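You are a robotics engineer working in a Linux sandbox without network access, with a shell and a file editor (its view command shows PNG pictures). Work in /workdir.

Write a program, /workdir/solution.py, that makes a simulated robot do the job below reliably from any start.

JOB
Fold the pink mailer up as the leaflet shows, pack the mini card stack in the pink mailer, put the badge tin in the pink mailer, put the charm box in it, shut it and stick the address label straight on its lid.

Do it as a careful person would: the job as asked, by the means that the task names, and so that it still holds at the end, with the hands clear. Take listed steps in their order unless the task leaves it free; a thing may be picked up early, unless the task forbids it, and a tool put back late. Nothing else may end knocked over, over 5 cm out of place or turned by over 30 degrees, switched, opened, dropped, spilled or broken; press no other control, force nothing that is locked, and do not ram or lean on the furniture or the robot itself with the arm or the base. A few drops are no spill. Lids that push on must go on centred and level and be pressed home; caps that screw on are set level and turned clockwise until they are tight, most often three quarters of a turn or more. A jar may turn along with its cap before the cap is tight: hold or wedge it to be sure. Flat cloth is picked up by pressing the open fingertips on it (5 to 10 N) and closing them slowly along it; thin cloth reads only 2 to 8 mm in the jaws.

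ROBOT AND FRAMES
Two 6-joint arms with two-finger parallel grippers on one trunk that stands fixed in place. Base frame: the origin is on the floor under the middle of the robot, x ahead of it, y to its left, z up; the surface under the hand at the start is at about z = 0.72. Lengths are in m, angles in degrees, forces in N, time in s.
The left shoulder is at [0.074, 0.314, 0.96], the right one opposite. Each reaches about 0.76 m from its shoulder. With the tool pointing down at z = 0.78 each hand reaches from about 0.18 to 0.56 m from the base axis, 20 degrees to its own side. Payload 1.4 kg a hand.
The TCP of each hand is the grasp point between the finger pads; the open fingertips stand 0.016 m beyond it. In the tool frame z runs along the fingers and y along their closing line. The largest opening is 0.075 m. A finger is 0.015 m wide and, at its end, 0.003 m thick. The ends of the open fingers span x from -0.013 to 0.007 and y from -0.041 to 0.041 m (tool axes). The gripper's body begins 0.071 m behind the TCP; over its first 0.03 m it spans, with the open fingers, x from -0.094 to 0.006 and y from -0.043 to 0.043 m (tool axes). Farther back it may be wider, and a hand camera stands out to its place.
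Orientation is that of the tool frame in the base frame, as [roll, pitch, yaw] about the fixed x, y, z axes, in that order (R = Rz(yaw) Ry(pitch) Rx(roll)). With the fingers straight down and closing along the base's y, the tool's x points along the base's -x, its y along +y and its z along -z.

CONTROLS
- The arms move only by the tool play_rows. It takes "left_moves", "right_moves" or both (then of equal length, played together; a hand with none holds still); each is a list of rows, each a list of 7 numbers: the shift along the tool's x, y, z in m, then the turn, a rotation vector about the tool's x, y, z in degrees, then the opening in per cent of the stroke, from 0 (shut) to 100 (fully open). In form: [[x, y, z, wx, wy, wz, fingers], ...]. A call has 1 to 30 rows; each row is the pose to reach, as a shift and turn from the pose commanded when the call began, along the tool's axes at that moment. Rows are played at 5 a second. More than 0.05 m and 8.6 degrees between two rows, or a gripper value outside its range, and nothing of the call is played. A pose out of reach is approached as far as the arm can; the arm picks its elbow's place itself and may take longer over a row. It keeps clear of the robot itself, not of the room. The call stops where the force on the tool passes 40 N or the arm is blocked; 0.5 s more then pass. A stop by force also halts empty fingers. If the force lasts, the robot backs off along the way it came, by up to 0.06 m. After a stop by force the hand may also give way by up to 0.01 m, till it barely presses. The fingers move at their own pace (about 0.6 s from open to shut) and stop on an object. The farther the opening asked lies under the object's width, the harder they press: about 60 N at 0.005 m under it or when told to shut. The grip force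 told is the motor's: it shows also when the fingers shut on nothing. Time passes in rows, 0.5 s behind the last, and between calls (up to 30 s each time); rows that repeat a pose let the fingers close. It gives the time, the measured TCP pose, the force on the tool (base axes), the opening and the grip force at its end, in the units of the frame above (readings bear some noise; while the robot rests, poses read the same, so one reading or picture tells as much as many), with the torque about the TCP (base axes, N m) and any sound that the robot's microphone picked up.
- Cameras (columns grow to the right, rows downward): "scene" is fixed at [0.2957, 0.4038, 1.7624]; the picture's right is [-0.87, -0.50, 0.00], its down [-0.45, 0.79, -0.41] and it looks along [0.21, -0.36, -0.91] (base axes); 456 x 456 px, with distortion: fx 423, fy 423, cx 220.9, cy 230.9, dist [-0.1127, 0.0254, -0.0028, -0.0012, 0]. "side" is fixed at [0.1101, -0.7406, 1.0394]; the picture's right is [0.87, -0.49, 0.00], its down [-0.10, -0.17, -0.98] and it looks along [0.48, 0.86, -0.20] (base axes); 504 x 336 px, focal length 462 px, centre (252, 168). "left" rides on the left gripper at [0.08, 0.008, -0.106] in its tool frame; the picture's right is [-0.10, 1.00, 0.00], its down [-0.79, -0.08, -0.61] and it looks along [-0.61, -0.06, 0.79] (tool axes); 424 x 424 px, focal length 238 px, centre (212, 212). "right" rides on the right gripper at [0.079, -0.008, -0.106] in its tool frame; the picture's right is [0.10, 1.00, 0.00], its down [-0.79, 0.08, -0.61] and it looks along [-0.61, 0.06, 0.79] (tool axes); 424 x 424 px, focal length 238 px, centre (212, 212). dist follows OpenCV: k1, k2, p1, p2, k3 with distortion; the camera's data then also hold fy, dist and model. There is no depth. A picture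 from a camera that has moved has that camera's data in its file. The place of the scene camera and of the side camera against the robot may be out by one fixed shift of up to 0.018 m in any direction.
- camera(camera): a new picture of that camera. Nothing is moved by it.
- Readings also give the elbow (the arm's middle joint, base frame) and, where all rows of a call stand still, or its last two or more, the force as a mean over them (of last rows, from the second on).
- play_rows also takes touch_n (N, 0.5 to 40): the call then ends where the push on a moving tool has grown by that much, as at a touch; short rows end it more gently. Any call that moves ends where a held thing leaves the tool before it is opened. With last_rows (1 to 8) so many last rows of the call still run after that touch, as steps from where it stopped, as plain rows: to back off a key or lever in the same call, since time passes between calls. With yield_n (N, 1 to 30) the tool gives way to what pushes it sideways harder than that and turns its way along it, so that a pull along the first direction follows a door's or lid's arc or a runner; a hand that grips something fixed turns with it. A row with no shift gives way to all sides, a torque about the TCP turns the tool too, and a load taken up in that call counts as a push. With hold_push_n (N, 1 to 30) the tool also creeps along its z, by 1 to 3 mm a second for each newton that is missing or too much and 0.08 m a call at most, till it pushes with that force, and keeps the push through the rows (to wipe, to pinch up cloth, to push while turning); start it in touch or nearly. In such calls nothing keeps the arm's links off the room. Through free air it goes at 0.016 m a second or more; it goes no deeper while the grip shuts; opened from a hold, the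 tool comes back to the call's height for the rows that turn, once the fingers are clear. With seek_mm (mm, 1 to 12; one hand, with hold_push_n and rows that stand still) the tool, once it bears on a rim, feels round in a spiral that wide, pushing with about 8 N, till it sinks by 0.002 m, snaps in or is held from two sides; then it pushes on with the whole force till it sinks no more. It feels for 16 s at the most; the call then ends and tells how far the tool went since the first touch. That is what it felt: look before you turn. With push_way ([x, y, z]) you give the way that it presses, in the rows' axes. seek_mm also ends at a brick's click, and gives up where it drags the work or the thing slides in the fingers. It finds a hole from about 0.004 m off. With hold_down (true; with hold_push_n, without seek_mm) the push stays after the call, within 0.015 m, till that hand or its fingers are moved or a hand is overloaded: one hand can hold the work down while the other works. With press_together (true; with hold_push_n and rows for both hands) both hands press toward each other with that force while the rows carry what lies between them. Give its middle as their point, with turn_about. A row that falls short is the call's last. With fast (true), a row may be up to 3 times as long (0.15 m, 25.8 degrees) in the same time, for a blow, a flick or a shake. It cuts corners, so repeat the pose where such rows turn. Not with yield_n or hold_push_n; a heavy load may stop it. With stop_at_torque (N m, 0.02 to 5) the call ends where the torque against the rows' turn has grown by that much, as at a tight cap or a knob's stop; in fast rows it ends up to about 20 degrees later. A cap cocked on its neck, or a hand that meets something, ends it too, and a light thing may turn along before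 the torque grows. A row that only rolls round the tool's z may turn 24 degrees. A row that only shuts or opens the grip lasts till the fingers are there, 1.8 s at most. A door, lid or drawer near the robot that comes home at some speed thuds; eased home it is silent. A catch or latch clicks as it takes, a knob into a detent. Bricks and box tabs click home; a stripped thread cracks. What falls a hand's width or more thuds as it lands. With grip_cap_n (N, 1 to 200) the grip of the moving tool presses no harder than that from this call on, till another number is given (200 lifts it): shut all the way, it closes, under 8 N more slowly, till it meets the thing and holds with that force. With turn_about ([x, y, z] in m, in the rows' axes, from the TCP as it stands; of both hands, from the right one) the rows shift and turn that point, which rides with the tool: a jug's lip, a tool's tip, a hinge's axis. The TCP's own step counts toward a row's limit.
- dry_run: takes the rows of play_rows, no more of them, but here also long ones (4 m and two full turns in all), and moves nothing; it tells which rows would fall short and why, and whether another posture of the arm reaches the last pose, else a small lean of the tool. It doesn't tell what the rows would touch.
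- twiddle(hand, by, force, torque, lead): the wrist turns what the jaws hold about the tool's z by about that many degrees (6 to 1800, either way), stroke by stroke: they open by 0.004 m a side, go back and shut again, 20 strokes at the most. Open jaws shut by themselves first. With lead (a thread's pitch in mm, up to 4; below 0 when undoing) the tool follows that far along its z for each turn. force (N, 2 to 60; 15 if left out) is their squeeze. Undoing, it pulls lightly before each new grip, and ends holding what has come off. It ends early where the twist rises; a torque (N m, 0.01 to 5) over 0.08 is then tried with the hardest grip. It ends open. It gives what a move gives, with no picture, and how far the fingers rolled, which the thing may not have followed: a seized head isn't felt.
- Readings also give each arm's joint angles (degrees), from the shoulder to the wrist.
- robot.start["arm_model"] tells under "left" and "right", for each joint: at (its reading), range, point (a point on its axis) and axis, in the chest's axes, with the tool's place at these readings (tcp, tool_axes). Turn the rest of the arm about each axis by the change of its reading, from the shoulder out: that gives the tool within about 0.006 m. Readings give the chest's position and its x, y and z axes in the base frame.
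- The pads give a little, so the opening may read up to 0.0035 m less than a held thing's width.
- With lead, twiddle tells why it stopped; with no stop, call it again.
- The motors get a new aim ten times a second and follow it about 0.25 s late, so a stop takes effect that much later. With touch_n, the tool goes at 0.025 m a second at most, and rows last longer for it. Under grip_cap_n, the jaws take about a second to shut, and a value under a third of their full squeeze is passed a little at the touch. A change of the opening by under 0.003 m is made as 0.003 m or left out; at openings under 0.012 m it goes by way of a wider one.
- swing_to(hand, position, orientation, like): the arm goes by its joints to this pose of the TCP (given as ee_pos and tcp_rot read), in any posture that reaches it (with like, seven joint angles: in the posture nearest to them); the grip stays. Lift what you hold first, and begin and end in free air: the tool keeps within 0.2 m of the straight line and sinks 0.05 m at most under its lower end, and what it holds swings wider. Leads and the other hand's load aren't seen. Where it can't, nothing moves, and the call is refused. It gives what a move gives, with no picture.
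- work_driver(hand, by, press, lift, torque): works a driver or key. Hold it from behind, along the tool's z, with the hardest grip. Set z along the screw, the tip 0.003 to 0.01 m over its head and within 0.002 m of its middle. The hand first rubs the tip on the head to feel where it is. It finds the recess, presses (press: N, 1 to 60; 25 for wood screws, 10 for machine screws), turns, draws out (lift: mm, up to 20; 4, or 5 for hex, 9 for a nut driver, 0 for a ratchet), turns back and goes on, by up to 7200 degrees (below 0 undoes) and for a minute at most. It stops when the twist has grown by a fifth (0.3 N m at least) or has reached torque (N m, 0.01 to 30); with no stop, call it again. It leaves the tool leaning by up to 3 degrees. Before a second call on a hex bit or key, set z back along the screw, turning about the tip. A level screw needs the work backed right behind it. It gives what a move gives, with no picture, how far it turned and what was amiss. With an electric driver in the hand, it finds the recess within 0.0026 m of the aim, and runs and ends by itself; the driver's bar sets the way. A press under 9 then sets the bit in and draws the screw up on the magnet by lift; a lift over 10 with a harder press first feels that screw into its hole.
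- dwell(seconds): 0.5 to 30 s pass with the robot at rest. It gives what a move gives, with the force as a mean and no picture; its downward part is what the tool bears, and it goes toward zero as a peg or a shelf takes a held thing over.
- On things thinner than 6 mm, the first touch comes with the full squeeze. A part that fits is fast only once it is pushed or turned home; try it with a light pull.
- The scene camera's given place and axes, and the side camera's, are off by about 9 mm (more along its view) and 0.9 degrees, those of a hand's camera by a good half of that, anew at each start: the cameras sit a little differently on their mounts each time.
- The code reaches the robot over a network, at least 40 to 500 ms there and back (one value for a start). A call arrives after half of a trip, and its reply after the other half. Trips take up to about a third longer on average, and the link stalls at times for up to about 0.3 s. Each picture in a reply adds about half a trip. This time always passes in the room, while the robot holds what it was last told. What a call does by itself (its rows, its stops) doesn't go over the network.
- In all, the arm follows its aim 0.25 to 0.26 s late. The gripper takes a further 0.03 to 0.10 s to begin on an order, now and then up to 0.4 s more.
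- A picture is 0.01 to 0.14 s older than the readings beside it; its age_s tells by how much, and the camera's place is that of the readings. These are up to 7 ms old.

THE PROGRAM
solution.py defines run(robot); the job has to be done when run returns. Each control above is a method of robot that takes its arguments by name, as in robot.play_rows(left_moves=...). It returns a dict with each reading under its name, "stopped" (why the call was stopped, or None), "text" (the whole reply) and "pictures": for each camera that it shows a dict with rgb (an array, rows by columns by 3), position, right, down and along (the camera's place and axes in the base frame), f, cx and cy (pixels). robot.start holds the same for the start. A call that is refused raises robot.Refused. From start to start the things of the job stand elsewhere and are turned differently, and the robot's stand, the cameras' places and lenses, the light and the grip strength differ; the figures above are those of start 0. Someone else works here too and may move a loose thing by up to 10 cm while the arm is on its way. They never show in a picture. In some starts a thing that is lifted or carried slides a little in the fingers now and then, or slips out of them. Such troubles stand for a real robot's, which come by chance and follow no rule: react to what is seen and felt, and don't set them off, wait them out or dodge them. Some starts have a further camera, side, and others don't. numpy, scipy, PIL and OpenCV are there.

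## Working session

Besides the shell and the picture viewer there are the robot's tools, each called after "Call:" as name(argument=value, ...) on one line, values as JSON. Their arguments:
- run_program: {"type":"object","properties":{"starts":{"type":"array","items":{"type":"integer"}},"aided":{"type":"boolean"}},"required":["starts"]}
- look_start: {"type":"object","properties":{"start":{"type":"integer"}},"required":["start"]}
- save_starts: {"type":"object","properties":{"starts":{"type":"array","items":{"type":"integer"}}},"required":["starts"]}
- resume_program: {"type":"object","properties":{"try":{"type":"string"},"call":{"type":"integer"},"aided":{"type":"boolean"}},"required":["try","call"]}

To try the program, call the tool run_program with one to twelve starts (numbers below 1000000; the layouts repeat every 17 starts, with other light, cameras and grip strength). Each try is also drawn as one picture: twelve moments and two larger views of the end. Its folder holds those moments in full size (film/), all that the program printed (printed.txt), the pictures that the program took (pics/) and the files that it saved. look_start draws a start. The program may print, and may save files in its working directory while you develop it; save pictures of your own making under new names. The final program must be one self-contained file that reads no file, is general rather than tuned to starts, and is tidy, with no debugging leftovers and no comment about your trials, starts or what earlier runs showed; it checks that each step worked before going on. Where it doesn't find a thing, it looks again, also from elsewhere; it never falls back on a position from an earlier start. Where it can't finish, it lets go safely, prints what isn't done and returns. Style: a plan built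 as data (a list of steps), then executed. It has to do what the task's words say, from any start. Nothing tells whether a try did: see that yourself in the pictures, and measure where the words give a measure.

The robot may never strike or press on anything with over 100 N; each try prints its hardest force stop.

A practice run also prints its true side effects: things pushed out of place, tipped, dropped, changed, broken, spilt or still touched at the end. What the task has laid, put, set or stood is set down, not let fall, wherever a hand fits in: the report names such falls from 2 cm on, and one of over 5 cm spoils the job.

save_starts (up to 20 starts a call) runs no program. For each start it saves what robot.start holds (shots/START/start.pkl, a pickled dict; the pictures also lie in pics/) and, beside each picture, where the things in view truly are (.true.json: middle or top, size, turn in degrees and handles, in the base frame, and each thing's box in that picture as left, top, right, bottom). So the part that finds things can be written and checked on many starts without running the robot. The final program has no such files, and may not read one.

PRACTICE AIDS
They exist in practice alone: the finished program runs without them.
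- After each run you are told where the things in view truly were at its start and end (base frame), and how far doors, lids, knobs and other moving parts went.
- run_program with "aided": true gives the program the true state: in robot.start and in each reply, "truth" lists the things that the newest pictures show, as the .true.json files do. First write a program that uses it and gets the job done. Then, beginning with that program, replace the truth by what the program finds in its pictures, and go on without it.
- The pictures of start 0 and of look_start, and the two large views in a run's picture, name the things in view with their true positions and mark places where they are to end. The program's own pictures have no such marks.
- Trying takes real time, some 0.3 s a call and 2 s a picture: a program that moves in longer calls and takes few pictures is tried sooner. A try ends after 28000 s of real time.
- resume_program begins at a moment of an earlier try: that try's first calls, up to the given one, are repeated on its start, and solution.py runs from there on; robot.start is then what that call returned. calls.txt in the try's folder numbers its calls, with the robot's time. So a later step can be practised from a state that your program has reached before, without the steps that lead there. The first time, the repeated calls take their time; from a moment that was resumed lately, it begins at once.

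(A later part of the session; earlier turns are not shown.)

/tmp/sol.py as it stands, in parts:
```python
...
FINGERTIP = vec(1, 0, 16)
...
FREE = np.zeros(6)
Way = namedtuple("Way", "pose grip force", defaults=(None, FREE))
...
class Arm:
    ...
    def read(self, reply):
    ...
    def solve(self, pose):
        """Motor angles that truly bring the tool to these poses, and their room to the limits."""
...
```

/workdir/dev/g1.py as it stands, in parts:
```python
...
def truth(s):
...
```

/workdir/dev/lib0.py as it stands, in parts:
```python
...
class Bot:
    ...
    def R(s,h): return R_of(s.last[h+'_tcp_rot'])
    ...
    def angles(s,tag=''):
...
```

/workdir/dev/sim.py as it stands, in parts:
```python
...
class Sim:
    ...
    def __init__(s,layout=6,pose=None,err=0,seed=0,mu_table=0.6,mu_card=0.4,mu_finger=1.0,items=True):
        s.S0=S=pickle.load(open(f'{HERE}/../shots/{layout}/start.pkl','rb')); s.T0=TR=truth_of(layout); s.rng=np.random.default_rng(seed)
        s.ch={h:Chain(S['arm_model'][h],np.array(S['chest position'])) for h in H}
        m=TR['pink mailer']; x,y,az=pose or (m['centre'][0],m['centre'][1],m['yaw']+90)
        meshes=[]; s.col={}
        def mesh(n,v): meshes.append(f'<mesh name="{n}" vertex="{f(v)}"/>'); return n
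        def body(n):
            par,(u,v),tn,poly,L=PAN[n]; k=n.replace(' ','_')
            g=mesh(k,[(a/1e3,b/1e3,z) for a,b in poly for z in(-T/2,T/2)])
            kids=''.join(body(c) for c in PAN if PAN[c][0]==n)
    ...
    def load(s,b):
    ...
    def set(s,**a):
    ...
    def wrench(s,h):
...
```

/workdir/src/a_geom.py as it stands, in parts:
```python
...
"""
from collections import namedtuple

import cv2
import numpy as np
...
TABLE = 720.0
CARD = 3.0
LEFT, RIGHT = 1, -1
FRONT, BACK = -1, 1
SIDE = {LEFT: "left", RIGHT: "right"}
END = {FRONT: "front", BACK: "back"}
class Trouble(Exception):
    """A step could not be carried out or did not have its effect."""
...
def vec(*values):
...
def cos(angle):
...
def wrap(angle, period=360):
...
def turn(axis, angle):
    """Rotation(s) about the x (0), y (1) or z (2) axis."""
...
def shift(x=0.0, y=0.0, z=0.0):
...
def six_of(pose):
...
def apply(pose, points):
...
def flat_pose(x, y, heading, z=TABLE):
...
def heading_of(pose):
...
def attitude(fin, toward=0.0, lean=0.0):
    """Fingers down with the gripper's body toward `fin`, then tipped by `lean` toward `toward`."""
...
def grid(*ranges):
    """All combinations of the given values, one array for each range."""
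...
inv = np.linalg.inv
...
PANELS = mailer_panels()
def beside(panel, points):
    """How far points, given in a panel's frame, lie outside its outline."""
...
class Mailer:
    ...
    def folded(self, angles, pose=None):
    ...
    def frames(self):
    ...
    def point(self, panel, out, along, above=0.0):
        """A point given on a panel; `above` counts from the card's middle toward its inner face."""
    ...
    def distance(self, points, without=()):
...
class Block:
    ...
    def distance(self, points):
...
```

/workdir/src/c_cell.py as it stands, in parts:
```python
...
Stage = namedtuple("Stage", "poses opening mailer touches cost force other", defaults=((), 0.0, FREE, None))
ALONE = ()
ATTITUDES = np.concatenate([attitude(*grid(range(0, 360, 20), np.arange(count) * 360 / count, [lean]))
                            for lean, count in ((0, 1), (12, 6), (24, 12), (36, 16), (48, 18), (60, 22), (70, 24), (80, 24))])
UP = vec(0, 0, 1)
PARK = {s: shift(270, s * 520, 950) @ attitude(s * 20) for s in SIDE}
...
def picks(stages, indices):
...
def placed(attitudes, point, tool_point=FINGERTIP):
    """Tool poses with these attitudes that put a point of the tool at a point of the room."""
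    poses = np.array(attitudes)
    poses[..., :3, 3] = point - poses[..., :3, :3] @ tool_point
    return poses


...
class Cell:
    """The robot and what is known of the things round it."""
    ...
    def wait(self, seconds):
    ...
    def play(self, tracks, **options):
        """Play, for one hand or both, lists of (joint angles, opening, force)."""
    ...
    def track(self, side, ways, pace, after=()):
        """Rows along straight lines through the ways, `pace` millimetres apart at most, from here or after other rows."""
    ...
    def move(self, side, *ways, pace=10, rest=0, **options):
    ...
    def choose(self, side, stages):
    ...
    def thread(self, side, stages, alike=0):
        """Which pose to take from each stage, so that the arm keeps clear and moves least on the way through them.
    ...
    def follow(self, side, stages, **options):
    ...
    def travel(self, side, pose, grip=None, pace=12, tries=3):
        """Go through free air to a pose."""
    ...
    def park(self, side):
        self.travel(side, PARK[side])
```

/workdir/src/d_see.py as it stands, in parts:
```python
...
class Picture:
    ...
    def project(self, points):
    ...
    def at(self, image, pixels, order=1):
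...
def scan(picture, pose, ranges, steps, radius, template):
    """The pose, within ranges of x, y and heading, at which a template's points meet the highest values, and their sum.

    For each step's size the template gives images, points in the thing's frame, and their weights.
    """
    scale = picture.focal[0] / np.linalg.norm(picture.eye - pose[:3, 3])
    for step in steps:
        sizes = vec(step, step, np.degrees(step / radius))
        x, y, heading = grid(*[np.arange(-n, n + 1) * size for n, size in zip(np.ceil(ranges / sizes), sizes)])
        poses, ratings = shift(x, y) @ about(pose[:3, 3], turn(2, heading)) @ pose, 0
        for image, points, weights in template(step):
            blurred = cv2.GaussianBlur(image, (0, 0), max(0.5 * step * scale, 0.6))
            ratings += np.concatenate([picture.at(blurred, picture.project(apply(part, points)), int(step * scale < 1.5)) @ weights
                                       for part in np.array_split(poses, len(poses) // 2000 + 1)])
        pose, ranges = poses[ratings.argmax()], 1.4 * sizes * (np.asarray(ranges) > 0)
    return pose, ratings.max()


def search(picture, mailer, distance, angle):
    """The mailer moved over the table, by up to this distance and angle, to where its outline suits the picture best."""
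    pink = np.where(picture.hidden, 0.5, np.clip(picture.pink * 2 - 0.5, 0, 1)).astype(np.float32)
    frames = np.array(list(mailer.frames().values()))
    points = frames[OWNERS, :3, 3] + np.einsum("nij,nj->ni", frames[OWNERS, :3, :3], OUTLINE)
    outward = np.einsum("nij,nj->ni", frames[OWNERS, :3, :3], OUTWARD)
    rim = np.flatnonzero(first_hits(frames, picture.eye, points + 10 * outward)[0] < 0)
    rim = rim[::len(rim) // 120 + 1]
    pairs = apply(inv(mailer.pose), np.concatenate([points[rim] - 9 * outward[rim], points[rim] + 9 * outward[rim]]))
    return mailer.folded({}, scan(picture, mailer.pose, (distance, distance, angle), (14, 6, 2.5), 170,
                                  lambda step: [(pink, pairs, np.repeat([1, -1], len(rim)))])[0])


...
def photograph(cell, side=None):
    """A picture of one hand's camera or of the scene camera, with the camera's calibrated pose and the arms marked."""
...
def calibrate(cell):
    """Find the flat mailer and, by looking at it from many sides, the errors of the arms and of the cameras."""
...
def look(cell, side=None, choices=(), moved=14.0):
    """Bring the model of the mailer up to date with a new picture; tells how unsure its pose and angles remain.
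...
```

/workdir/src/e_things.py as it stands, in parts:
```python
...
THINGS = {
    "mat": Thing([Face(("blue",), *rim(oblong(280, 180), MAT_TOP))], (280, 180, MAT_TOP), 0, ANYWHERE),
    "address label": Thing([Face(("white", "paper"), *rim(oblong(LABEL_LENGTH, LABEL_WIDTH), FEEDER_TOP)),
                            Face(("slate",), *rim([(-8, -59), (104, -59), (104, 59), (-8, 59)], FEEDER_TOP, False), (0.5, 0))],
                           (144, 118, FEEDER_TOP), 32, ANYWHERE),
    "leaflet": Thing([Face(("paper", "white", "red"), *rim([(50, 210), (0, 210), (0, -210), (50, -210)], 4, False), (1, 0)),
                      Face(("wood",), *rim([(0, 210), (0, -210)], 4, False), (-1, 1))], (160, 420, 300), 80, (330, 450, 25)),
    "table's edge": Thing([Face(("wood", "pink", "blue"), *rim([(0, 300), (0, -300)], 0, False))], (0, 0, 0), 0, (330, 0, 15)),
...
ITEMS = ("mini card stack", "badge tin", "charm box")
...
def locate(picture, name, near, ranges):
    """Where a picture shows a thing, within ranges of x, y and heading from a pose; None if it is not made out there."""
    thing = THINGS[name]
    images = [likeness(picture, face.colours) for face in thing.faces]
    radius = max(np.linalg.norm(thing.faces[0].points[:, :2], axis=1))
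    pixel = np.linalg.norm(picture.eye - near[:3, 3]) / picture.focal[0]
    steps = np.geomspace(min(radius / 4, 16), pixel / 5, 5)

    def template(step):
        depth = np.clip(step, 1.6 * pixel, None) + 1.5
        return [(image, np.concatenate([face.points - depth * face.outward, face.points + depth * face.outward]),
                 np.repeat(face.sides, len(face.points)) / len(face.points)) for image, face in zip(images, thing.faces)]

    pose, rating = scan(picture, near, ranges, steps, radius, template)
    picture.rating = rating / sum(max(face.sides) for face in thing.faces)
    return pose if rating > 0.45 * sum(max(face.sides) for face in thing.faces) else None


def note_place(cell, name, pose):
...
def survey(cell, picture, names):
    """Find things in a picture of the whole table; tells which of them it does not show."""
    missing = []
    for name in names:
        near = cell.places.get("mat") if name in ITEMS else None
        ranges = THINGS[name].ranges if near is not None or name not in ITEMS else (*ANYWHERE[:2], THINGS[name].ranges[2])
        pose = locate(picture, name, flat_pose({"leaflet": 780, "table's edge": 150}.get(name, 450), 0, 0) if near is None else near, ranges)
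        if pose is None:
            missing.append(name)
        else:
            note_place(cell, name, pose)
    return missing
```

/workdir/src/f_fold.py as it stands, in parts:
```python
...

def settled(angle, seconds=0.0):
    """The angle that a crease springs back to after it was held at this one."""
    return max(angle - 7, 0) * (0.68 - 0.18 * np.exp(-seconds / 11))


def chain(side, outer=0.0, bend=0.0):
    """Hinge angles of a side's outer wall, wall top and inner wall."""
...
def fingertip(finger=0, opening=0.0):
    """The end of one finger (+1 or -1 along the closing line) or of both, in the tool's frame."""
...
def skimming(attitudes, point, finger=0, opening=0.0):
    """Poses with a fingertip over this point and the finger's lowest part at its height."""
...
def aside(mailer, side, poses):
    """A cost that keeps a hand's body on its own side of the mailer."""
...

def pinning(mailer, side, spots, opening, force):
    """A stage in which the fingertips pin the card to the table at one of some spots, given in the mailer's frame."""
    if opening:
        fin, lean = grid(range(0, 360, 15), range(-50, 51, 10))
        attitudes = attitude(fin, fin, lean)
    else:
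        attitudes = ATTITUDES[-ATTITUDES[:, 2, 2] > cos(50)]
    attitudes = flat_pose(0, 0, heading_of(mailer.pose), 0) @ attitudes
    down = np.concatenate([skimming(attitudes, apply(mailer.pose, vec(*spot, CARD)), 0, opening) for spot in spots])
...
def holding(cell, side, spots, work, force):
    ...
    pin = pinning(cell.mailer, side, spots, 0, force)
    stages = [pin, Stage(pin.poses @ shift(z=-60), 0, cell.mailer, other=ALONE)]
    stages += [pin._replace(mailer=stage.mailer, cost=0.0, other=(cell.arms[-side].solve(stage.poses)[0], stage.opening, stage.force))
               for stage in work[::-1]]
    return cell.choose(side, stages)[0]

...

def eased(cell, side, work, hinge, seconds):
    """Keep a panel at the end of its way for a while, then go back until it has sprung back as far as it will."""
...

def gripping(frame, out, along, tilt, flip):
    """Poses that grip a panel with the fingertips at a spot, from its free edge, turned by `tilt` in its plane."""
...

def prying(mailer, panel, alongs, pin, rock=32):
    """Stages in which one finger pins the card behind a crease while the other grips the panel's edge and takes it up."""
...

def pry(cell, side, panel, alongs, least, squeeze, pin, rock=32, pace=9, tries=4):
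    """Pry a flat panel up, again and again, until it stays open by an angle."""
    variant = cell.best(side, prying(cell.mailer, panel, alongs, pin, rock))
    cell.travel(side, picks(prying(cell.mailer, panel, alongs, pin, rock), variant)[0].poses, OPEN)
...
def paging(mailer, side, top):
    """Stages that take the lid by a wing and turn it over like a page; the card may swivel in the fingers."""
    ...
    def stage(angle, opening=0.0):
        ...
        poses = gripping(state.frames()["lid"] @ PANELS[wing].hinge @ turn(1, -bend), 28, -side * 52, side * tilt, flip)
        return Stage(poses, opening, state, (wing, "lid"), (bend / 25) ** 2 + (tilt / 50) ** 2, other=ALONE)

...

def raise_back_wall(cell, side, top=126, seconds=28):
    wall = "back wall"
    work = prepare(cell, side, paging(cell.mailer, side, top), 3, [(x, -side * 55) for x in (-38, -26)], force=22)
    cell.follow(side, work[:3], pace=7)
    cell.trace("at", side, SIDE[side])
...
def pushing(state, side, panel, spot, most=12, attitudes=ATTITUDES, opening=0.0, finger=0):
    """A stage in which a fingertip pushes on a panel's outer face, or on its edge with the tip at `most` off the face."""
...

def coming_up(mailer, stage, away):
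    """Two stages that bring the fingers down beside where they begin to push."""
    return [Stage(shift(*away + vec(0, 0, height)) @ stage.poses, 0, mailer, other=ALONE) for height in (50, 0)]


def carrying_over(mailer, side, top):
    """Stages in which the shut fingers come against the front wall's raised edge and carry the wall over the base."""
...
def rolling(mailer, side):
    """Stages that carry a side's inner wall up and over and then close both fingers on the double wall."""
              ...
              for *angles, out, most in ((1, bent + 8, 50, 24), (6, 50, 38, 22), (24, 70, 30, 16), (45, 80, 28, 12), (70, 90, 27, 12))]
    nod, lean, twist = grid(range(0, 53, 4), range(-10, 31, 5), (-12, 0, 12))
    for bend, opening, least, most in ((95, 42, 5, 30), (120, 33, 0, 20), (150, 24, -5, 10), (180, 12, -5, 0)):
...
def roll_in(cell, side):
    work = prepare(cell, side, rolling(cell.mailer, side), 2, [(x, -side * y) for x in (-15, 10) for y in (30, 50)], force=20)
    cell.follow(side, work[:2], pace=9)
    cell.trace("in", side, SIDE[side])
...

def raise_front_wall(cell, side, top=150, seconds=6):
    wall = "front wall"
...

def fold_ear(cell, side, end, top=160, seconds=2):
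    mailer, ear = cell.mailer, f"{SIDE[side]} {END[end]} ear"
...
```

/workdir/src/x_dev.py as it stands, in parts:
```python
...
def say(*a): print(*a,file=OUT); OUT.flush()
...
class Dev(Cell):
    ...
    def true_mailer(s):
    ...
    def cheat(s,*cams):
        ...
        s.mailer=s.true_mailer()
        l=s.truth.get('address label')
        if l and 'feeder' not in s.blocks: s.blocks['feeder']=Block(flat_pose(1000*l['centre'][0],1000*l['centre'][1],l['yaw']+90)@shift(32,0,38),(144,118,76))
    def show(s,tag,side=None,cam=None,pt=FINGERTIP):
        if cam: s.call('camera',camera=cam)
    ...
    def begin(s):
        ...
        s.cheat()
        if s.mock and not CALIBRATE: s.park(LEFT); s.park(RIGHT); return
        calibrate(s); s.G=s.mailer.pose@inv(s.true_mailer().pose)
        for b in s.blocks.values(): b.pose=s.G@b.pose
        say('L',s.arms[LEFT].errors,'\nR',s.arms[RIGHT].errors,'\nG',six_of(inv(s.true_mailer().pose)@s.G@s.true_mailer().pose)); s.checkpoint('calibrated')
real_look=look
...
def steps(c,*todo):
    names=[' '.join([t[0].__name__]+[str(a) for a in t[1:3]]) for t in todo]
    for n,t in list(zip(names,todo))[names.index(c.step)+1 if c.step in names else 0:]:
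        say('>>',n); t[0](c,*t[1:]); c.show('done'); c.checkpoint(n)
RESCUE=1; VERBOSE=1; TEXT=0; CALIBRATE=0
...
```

View /workdir/v/a.png

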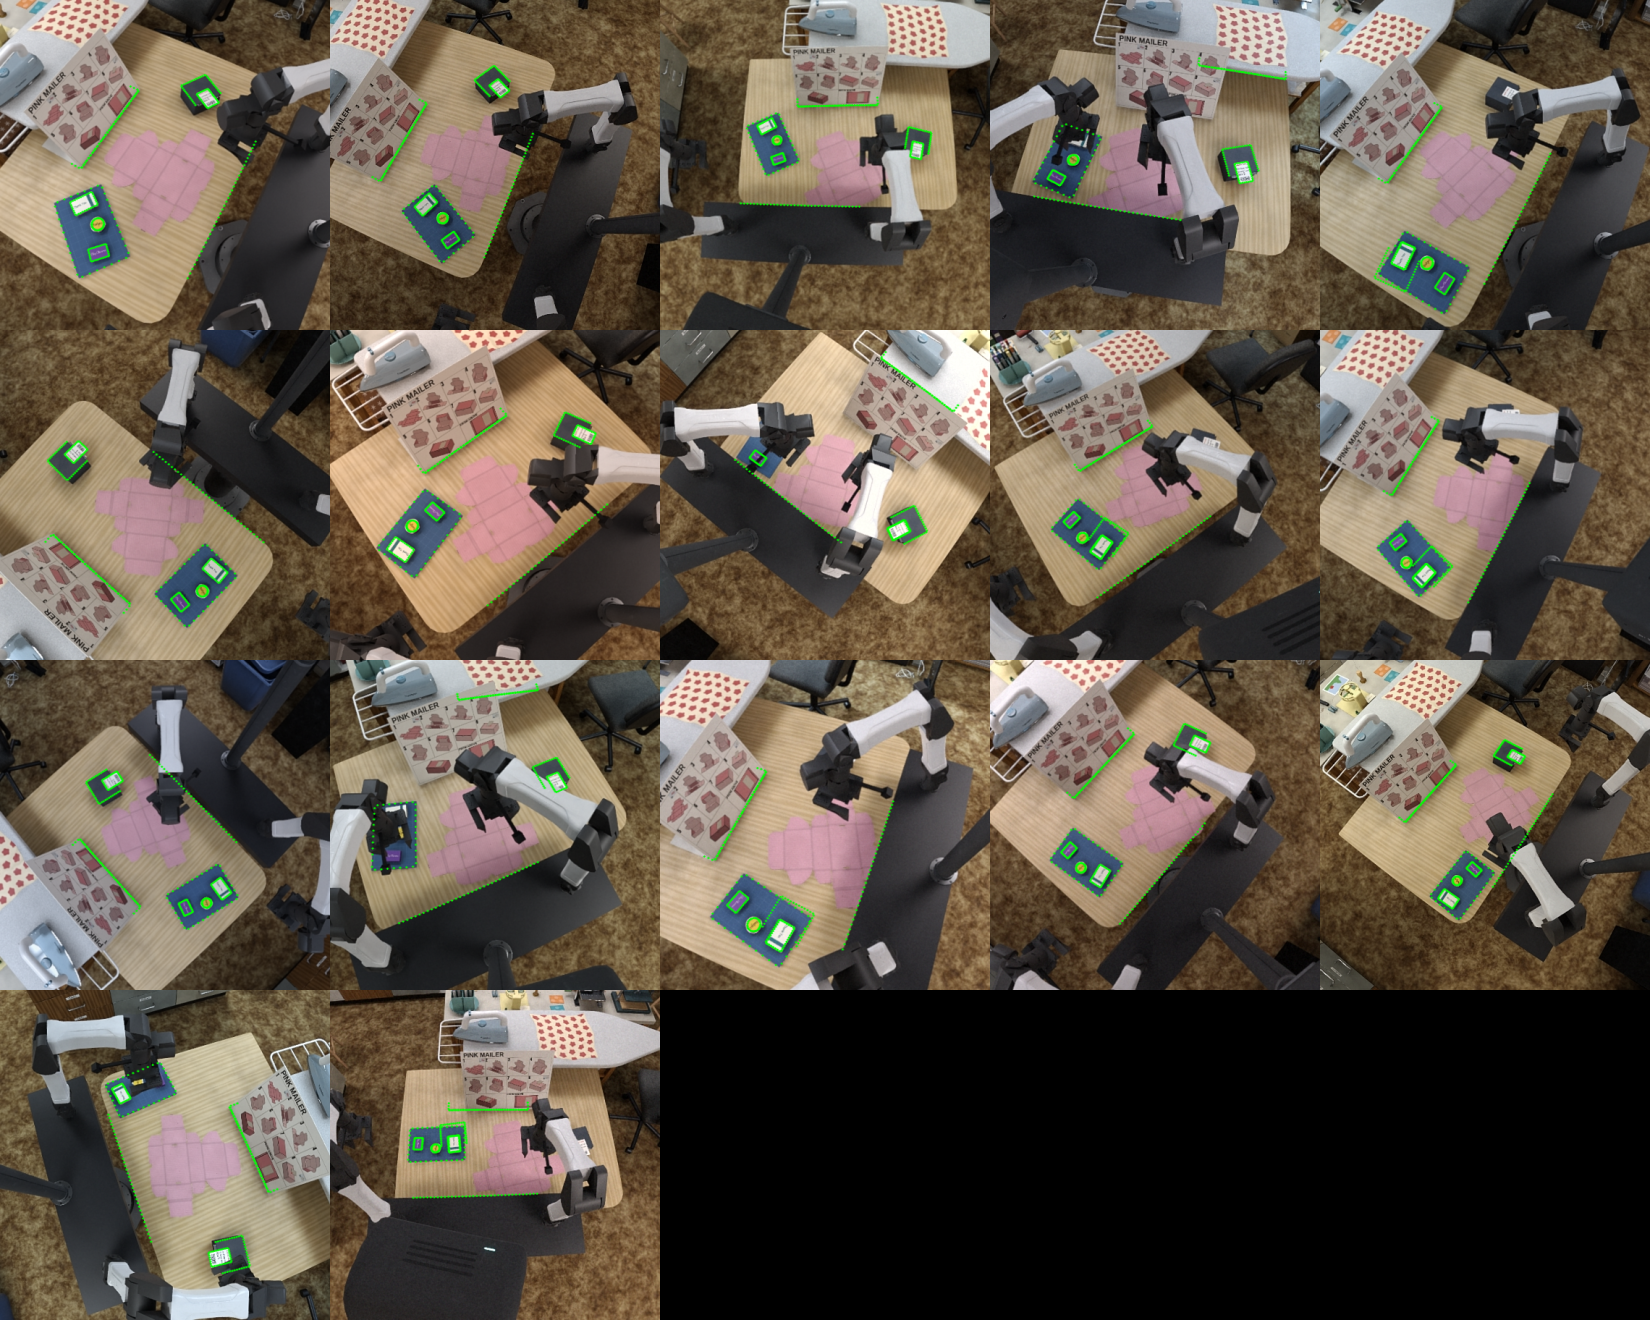

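```bash
cd /workdir && python3 - <<'E'
s=open('/workdir/src/e_things.py').read()
s=s.replace('''    pose, rating = scan(picture, near, ranges, steps, radius, template)
    picture.rating = rating / sum(max(face.sides) for face in thing.faces)
    return pose if rating > 0.45 * sum(max(face.sides) for face in thing.faces) else None
''','''    pose = scan(picture, near, ranges, steps, radius, template)
    picture.rating = min(picture.at(image, picture.project(apply(pose, points))) @ weights for image, points, weights in template(pixel))
    return pose if picture.rating > 0.4 else None
''')
s=s.replace("FEEDER_TOP, False), (0.5, 0))]","FEEDER_TOP, False), (1, 0))]").replace("80, (330, 450, 25))","80, (220, 400, 25))").replace('"leaflet": 780','"leaflet": 740')
open('/workdir/src/e_things.py','w').write(s)
s=open('/workdir/src/d_see.py').read()
s=s.replace("    return pose, ratings.max()\n","    return pose\n").replace("np.repeat([1, -1], len(rim)))])[0])","np.repeat([1, -1], len(rim)))]))").replace("meet the highest values, and their sum.","meet the highest values.")
open('/workdir/src/d_see.py','w').write(s)

s=open('/workdir/src/f_fold.py').read()
# ---- pinning .. prepare
a=s.index('def pinning('); b=s.index('def eased(')
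s=s[:a]+'''def lying(mailer):
    return {name: frame for name, frame in mailer.frames().items() if frame[2, 2] > cos(4) and frame[2, 3] < TABLE + 12}


def off_card(mailer, poses, opening):
    """An infinite cost for poses in which a fingertip is not well on a panel that lies on the table."""
    tips = apply(poses, [fingertip(finger, opening) for finger in (1, -1)])
    off = np.min([beside(name, apply(inv(frame), tips)) for name, frame in lying(mailer).items()], axis=0).max(1)
    return np.where(off > -8, np.inf, 0)


def pinning(mailer, side, spots, opening, force):
    """A stage in which the fingertips pin the card to the table at one of some spots, given in the mailer's frame."""
    if opening:
        fin, lean = grid(range(0, 360, 15), range(-45, 46, 15))
        attitudes = attitude(fin, fin, lean)
    else:
        attitudes = ATTITUDES[-ATTITUDES[:, 2, 2] > cos(50)]
    attitudes = flat_pose(0, 0, heading_of(mailer.pose), 0) @ attitudes
    down = np.concatenate([skimming(attitudes, apply(mailer.pose, vec(*spot, CARD)), 0, opening) for spot in spots])
    cost = off_card(mailer, down, opening) + 8 * (1 + down[:, 2, 2])
    return Stage(down, opening, mailer, tuple(lying(mailer)), cost, wrench(-force * UP), ALONE)


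def holding(cell, side, spots, work, force):
    """Where a hand can pin the mailer to the table, out of the way of the other hand's coming work."""
    pin = pinning(cell.mailer, side, spots, 0, force)
    stages = [pin._replace(cost=pin.cost + 3 * aside(cell.mailer, side, pin.poses)), Stage(pin.poses @ shift(z=-60), 0, cell.mailer, other=ALONE)]
    stages += [pin._replace(mailer=stage.mailer, cost=0.0, other=posture(cell, -side, stage)) for stage in work[::-1]]
    return cell.choose(side, stages)[0]


def posture(cell, side, stage):
    return cell.arms[side].solve(stage.poses)[0], stage.opening, stage.force


def plan_work(cell, side, stages, alike=0, spots=(), force=20.0):
    """Choose one hand's way through some stages and, given spots for it, how the other hand pins the mailer meanwhile."""
    stages, pin = [stage._replace(other=ALONE) for stage in stages], None
    for _ in range(2):
        way = picks(stages, cell.thread(side, stages, alike))
        effort = cell.effort
        if not spots:
            break
        pin = holding(cell, -side, spots, way, force)
        effort += cell.effort
        if cell.effort < 10:
            break
        stages = [stage._replace(other=posture(cell, -side, pin)) for stage in stages]
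    return Work(effort, side, way, pin, cell.mailer)


def easiest(planner, sides):
    """The work as planned for whichever of these hands does it most easily."""
    works = []
    for side in sides:
        with suppress(Trouble):
            works.append(planner(side))
        if works and works[-1].effort < EASY:
            break
    return min(works, key=lambda work: work.effort, default=None)


def following(cell, stages, planned):
    """Stages moved along with the mailer, which stood at `planned` when they were made."""
    motion = cell.mailer.pose @ inv(planned.pose)
    if np.linalg.norm(apply(motion, planned.pose[:3, 3]) - planned.pose[:3, 3]) > 20 or abs(heading_of(motion)) > 8:
        raise Trouble("the mailer has moved")
    return [stage._replace(poses=motion @ stage.poses, mailer=stage.mailer.folded({}, motion @ stage.mailer.pose)) for stage in stages]


def hold(cell, side, stage):
    """Come down on the mailer along the fingers and stay pressed on it."""
    cell.travel(side, stage.poses @ shift(z=-60), stage.opening)
    look(cell, side)
    down = following(cell, [stage], stage.mailer)[0].poses
    rows = cell.track(side, [Way(shift(z=8) @ down)], 12)
    rows += cell.track(side, [Way(down), Way(None, None, stage.force)], 4, rows)
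    cell.play({side: rows})


def lift_off(cell, side, distance=60):
    """Take the push away and back off along the fingers."""
    cell.move(side, Way(None), Way(cell.arms[side].target @ shift(z=-distance)), pace=15)


def begin(cell, work):
    """Bring the hands to the start of some work; gives its stages, fitted to where the mailer is then seen."""
    cell.park(work.side if work.pin else -work.side)
    if work.pin:
        hold(cell, -work.side, work.pin)
    cell.travel(work.side, following(cell, work.stages, work.mailer)[0].poses, work.stages[0].opening)
    look(cell, work.side)
    return following(cell, work.stages, work.mailer)


def between(start, goal, share):
    """A pose on the table part of the way from one to another."""
    return flat_pose(*(start + (goal - start) * share)[:2, 3], heading_of(start) + wrap(heading_of(goal) - heading_of(start)) * share)


def remoteness(start, goal):
    """How far one pose on the table is from another, counting a degree as three millimetres."""
    return np.linalg.norm(np.r_[(goal - start)[:2, 3], 3 * wrap(heading_of(goal) - heading_of(start))])


def dragging(mailer, side, goal):
    """Stages in which the open fingertips press on the card and draw it along; they slide on it about as far as it goes."""
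    down = pinning(mailer, side, [(x, y) for x in (-25, 0, 25, 85, 140, 180) for y in (-25, 25)], 70, 4.0)
    middle, stages = apply(down.poses, FINGERTIP), []
    for share in (0, 0.5, 1):
        state = mailer.folded({}, between(mailer.pose, goal, share))
        motion = state.pose @ inv(mailer.pose)
        poses = shift(*(2 * apply(motion, middle) - middle).T) @ turn(2, 2.5 * heading_of(motion)) @ shift(*-middle.T) @ down.poses
        stages.append(down._replace(poses=poses, mailer=state, cost=off_card(state, poses, 70) if share else down.cost))
    above = [stage._replace(poses=shift(z=height) @ stage.poses, force=FREE, cost=0.0) for stage, height in ((stages[0], 60), (stages[0], 8), (stages[-1], 60))]
    return above[:2] + [stages[0]._replace(force=FREE, cost=0.0)] + stages + above[2:]


def gripping(frame, out, along, tilt, flip):
    """Poses that grip a panel with the fingertips at a spot, from its free edge, turned by `tilt` in its plane."""
    return frame @ shift(out, along) @ turn(2, tilt) @ turn(1, -90) @ turn(2, 90 * flip) @ shift(*-FINGERTIP)


def towing(mailer, side, goal):
    """Stages in which the fingers take the standing front wall and carry the mailer by it."""
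    along, tilt, flip = grid((-40, -25, 25, 40), range(-45, 46, 15), (1, -1))
    stages = []
    for share, out, opening, lift in ((0, 95, 40, 0), (0, 40, 40, 0), (0, 40, 0, 0), (0, 40, 0, 3), (0.5, 40, 0, 3), (1, 40, 0, 3),
                                      (1, 40, 0, 0), (1, 40, 40, 0), (1, 95, 40, 0)):
        state = mailer.folded({}, between(mailer.pose, goal, share))
        poses = shift(z=lift) @ gripping(state.frames()["front wall"], out, along, tilt, flip)
        stages.append(Stage(poses, opening, state, ("front wall",), (tilt / 45) ** 2 + (along / 40) ** 2 / 3))
    return stages


def slide(cell, goal):
    """Bring the mailer to a place on the table, stroke by stroke."""
    for _ in range(10):
        mailer, far = cell.mailer, remoteness(cell.mailer.pose, goal)
        say("   slide", far, six_of(inv(goal) @ mailer.pose)[[0, 1, 5]])
        if far < 16:
            return
        standing = mailer.angles["front wall"] > 60
        for share in min(1, (200 if standing else 80) / far) * vec(1, 0.6, 0.3):
            def planner(side):
                stages = (towing if standing else dragging)(mailer, side, between(mailer.pose, goal, share))
                return plan_work(cell, side, stages, len(stages) - 1)
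            work = easiest(planner, sorted(SIDE, key=lambda side: np.linalg.norm((cell.arms[side].target - mailer.pose)[:3, 3])))
            if work and work.effort < HARD:
                break
        if work is None:
            raise Trouble("no hand can slide the mailer")
        stages = begin(cell, work)
        cell.follow(work.side, stages[1:2], pace=12)
        cell.follow(work.side, stages[2:4], pace=4)
        cell.follow(work.side, stages[4:], pace=10)
        cell.mailer = stages[-1].mailer
        look(cell, work.side, moved=40)
    raise Trouble("the mailer does not slide to its place")


def crowding(cell, mailer):
    """A cost for the mailer's being too near other things, or over the table's edge."""
    corners = np.concatenate([apply(frame, np.c_[outline, np.zeros(len(outline))]) for name, frame in mailer.frames().items()
                              for ends in [PANELS[name].outline] for outline in (ends, (ends + np.roll(ends, 1, 0)) / 2)])
    gaps = [block.distance(corners).min() - (35 if name == "address label" else 15) for name, block in cell.blocks.items()]
    worked = [mailer.point(name, 70, 0) for name in ("front wall", "left inner wall", "right inner wall")]
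    gaps.append(apply(inv(cell.places["table's edge"]), worked)[:, 0].min() - 10)
    return (np.minimum(gaps, 0) ** 2).sum() / 4


def good_places(cell):
    """Places that the mailer has room in, those first that suit the arms best and are nearest."""
    poses = flat_pose(*grid(range(325, 446, 15), range(-230, 71, 20), range(-20, 31, 5)))
    costs = np.array([(remoteness(BEST_PLACE, pose) / 25) ** 2 + remoteness(cell.mailer.pose, pose) / 40
                      + crowding(cell, cell.mailer.folded({}, pose)) for pose in poses])
    chosen = []
    for i in np.argsort(costs):
        if costs[i] < costs.min() + 45 and all(remoteness(pose, poses[i]) > 32 for pose in chosen):
            chosen.append(poses[i])
    return chosen


def arranged(cell, planner, sides):
    """Some work, planned; if the arms cannot do it well where the mailer stands, it is first slid to where they can."""
    mailer, work = cell.mailer, easiest(planner, sides)
    best, least = None, work.effort - EASY if work else np.inf
    for pose in good_places(cell)[:14] if least > HARD - EASY else ():
        cell.mailer = mailer.folded({}, pose)
        elsewhere = easiest(planner, sides)
        if elsewhere and elsewhere.effort < least:
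            best, least = pose, elsewhere.effort
        if least < EASY:
            break
    cell.mailer = mailer
    if best is not None:
        slide(cell, best)
        work = easiest(planner, sides)
    if work is None:
        raise Trouble("the arms cannot get at the work")
    return work


'''+s[b:]
a=s.rindex('def gripping('); b=s.index('def prying(')
s=s[:a]+s[b:]
s=s.replace('''def settled(''','''Work = namedtuple("Work", "effort side stages pin mailer")
EASY, HARD = 35.0, 90.0
BEST_PLACE = flat_pose(390, -50, 10)


def settled(''',1)
s=s.replace('''def pry(cell, side, panel, alongs, least, squeeze, pin, rock=32, pace=9, tries=4):
    """Pry a flat panel up, again and again, until it stays open by an angle."""
''','''def pry(cell, panel, sides, alongs, least, squeeze, pin, rock=34, pace=9, tries=6):
    """Pry a flat panel up, again and again, until it stays open by an angle."""
    side = arranged(cell, lambda side: plan_work(cell, side, prying(cell.mailer, panel, alongs, pin, rock), 8), sides).side
    cell.park(-side)
''')
a=s.index('def raise_back_wall('); b=s.index('    cell.follow(side, work[:3], pace=7)')
s=s[:a]+'''def raise_back_wall(cell, side, top=126, seconds=28):
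    wall, spots = "back wall", [(x, -side * 55) for x in (-38, -26)]
    work = begin(cell, arranged(cell, lambda side: plan_work(cell, side, paging(cell.mailer, side, top), 3, spots, 22), [side]))
'''+s[b:]
a=s.index('    nod, lean, twist = grid'); b=s.index('    cell.follow(side, work[:2], pace=9)',a)
s=s[:a]+'''    nod, twist = grid(range(0, 53, 4), (-10, 0, 10))
    for raised, bend, lean, slack in ((76, 92, 26, 22), (90, 97, 27, 2), (90, 120, 20, 0), (90, 150, 8, -1), (90, 176, 0, -2)):
        state = mailer.folded(chain(side, raised, bend))
        across = -side * (state.point(inner, 27, 0, -CARD / 2) - state.point(outer, 40, 0, -CARD / 2)) @ mailer.pose[:3, 1]
        attitudes = turn(1, -nod) @ turn(0, -side * lean) @ attitude(twist * (bend < 110))
        stage = pushing(state, side, inner, (27, along), 20, attitudes, across / cos(lean) + slack - 3, -side)
        stages.append(stage._replace(touches=(outer,)))
    return coming_up(mailer, stages[0], 18 * side * mailer.pose[:3, 1]) + stages


def roll_in(cell, side):
    spots = [(x, -side * y) for x in (-15, 10) for y in (35, 55)]
    work = begin(cell, arranged(cell, lambda side: plan_work(cell, side, rolling(cell.mailer, side), 2, spots), [side]))
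'''+s[b:]
a=s.index('def raise_front_wall('); b=s.index('    cell.follow(side, work[:2], pace=9)',a)
s=s[:a]+'''def raise_front_wall(cell, top=150, seconds=6):
    wall = "front wall"
    planned = arranged(cell, lambda side: plan_work(cell, side, carrying_over(cell.mailer, side, top), 2,
                                                    [(x, -side * y) for x in (15, 30) for y in (40, 60)]), (RIGHT, LEFT))
    side, work = planned.side, begin(cell, planned)
'''+s[b:]
a=s.index('def fold_ear('); b=s.index('    cell.follow(side, work[:2], pace=9)',a)
s=s[:a]+'''def turning_in(mailer, side, end, top):
    """Stages in which the shut fingers push an ear, low down, round into the box."""
    ear = f"{SIDE[side]} {END[end]} ear"
    along, now = -side * end * 15, mailer.angles[ear]
    attitudes = flat_pose(0, 0, heading_of(mailer.pose), 0) @ ATTITUDES
    stages = [Stage(placed(attitudes, mailer.point(ear, out, along + up * np.sign(along), -depth)), 0, mailer)
              for out, up, depth in ((44, 14, 28), (36, 0, 16))]
    return stages + [pushing(mailer.folded({ear: angle}), side, ear, (34, along)) for angle in np.linspace(now + 10, top, 8)]


def fold_ear(cell, side, end, top=160, seconds=2):
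    ear, spots = f"{SIDE[side]} {END[end]} ear", [(x, -side * 135) for x in (-20, 0)]
    work = begin(cell, arranged(cell, lambda side: plan_work(cell, side, turning_in(cell.mailer, side, end, top), 0, spots, 22), [side]))
'''+s[b:]
s=s.replace(", other=ALONE)\n\n\ndef coming_up",")\n\n\ndef coming_up").replace("0, mailer, other=ALONE) for height","0, mailer) for height").replace("(tilt / 50) ** 2, other=ALONE)","(tilt / 50) ** 2)")
open('/workdir/src/f_fold.py','w').write(s)
s=open('/workdir/src/a_geom.py').read()
s=s.replace("from collections import namedtuple\n","from collections import namedtuple\nfrom contextlib import suppress\n")
open('/workdir/src/a_geom.py','w').write(s)
s=open('/workdir/src/c_cell.py').read()
s=s.replace('''        self.travel(side, PARK[side])''','''        if np.abs(self.arms[side].target - PARK[side]).max() > 5:
            self.travel(side, PARK[side])''')
open('/workdir/src/c_cell.py','w').write(s)

s=open('/workdir/src/x_dev.py').read()
a=s.index("        l=s.truth.get('address label')"); b=s.index("    def show(")
s=s[:a]+s[b:]
a=s.index("        if s.mock and not CALIBRATE: s.park"); b=s.index("        say('L',")
s=s[:a]+'''        for k in SIDE: s.park(k)
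        if s.mock:
            for n,(P,) in pickle.load(open('/workdir/dev/places.pkl','rb'))[s.robot.layout].items(): note_place(s,n,P)
            if not CALIBRATE: return
        def surv():
            p=photograph(s)
            for n in THINGS:
                miss=survey(s,p,[n]); t=s.truth.get(n); P=s.places.get(n)
                say('   ',n,round(p.rating,2),miss or np.r_[P[:2,3],heading_of(P)],t and not miss and np.r_[(inv(s.G)@P)[:2,3]-1000*np.array(t['centre'][:2]),wrap(heading_of(P)-t['yaw']-90*(n=='address label'),180)])
        if not s.mock: surv()
        calibrate(s); s.G=s.mailer.pose@inv(s.true_mailer().pose)
        if not s.mock: surv()
'''+s[b:]
s=s.replace("say('>>',n); t[0]","say('>>',n); t[0]").replace("[str(a) for a in t[1:3]]","[str(a) for a in t[1:3] if not isinstance(a,tuple)]")
open('/workdir/src/x_dev.py','w').write(s)
E
sed -i 's/s.S0=S=pickle.load/s.layout=layout; s.S0=S=pickle.load/' dev/sim.py
cat > src/y1.py <<'E'
def place(c): slide(c,good_places(c)[0])
TODO=[(place,),(pry,'front wall',(RIGHT,LEFT),(-50,-25,25,50),17,13,20,35),(pry,'left lid wing',(LEFT,RIGHT),(-58,),17,7,13),(raise_back_wall,LEFT),(raise_front_wall,),(fold_ear,RIGHT,FRONT),(fold_ear,RIGHT,BACK),(fold_ear,LEFT,FRONT),(fold_ear,LEFT,BACK),
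      (pry,'left inner wall',(LEFT,),(-25,0,25),17,7,14),(roll_in,LEFT),(pry,'right inner wall',(RIGHT,),(-25,0,25),17,7,14),(roll_in,RIGHT)]
def main(c):
    c.begin()
    if c.mock and not c.step: c.robot.set(**SET); c.wait(.5); c.cheat()
    steps(c,*TODO[FROM:TO])
FROM=0;TO=99;SET={}
E
cat > dev/g3.py <<'E'
from g1 import *
out={}
LX=[.79,.83,.67,.63,.77,.78,.73,.61,.70,.68,.66,.71,.68,.70,.82,.72,.63]
for s in range(17):
    r=R(s); c=Cell(r); T=truth(s); c.call=lambda *a,**k:r.start; p=photograph(c); survey(c,p,['mat','leaflet',"table's edge"]); P=dict(c.places)
    for n in('address label',)+ITEMS:
        if n in T: P[n]=flat_pose(*1000*np.array(T[n]['centre'][:2]),T[n]['yaw']+90*(n=='address label'))
    if 'leaflet' not in P or abs(P['leaflet'][0,3]-1000*LX[s])>60: P['leaflet']=flat_pose(1000*LX[s],-180,0)
    if 'mat' not in P: P['mat']=flat_pose(*P['badge tin'][:2,3],0)
    out[s]={n:(v,) for n,v in P.items()}; print(s,{n.split()[-1]:np.r_[v[:2,3],heading_of(v)].round().astype(int).tolist() for n,v in P.items() if n not in ITEMS},[n for n in THINGS if n not in P])
pickle.dump(out,open('/workdir/dev/places.pkl','wb'))
E
cd dev && python3 g3.py
```

```text
0 {'mat': [621, 317, -36], 'leaflet': [786, -62, 0], 'edge': [258, 0, 1], 'label': [491, -324, -32]} []
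1 {'mat': [543, 239, -27], 'leaflet': [843, -29, -4], 'edge': [310, 0, 1], 'label': [518, -432, -29]} []
2 {'mat': [456, 153, 26], 'leaflet': [672, -172, 4], 'edge': [155, 0, 1], 'label': [430, -528, -12]} []
3 {'mat': [353, 193, -12], 'edge': [180, 0, 0], 'label': [382, -495, 18], 'leaflet': [630, -180, 0]} []
4 {'mat': [456, 362, 1], 'leaflet': [771, -56, 0], 'edge': [247, 0, 0], 'label': [507, -438, 0]} []
5 {'mat': [556, 188, -5], 'leaflet': [778, -167, 0], 'edge': [252, 0, 0], 'label': [469, -506, -3]} []
6 {'mat': [554, 330, -74], 'leaflet': [737, -24, 0], 'edge': [199, 0, 0], 'label': [458, -385, 24]} []
7 {'edge': [160, 0, 1], 'label': [348, -449, -26], 'leaflet': [610, -180, 0], 'mat': [322, 187, 0]} []
8 {'mat': [427, 188, 18], 'leaflet': [703, -133, 1], 'edge': [184, 0, 1], 'label': [456, -515, 35]} []
9 {'mat': [451, 242, -18], 'leaflet': [673, -151, -1], 'edge': [154, 0, 0], 'label': [370, -524, 30]} []
10 {'mat': [436, 359, -13], 'leaflet': [668, -9, 0], 'edge': [151, 0, 0], 'label': [381, -304, -11]} []
11 {'mat': [532, 201, -18], 'edge': [194, 0, 0], 'label': [422, -469, 0], 'leaflet': [710, -180, 0]} []
12 {'mat': [447, 297, -12], 'leaflet': [684, -33, -1], 'edge': [164, 0, 0], 'label': [388, -345, -8]} []
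13 {'mat': [471, 183, 5], 'leaflet': [702, -206, -1], 'edge': [177, 0, -1], 'label': [439, -551, 10]} []
14 {'mat': [411, 365, 86], 'leaflet': [824, 71, -4], 'edge': [280, 0, -1], 'label': [516, -315, 2]} []
15 {'mat': [366, 362, 6], 'leaflet': [725, -61, 1], 'edge': [192, 0, 0], 'label': [425, -420, -10]} []
16 {'mat': [445, 192, 92], 'leaflet': [632, -70, -1], 'edge': [183, 0, 1], 'label': [376, -505, 12]} []
```

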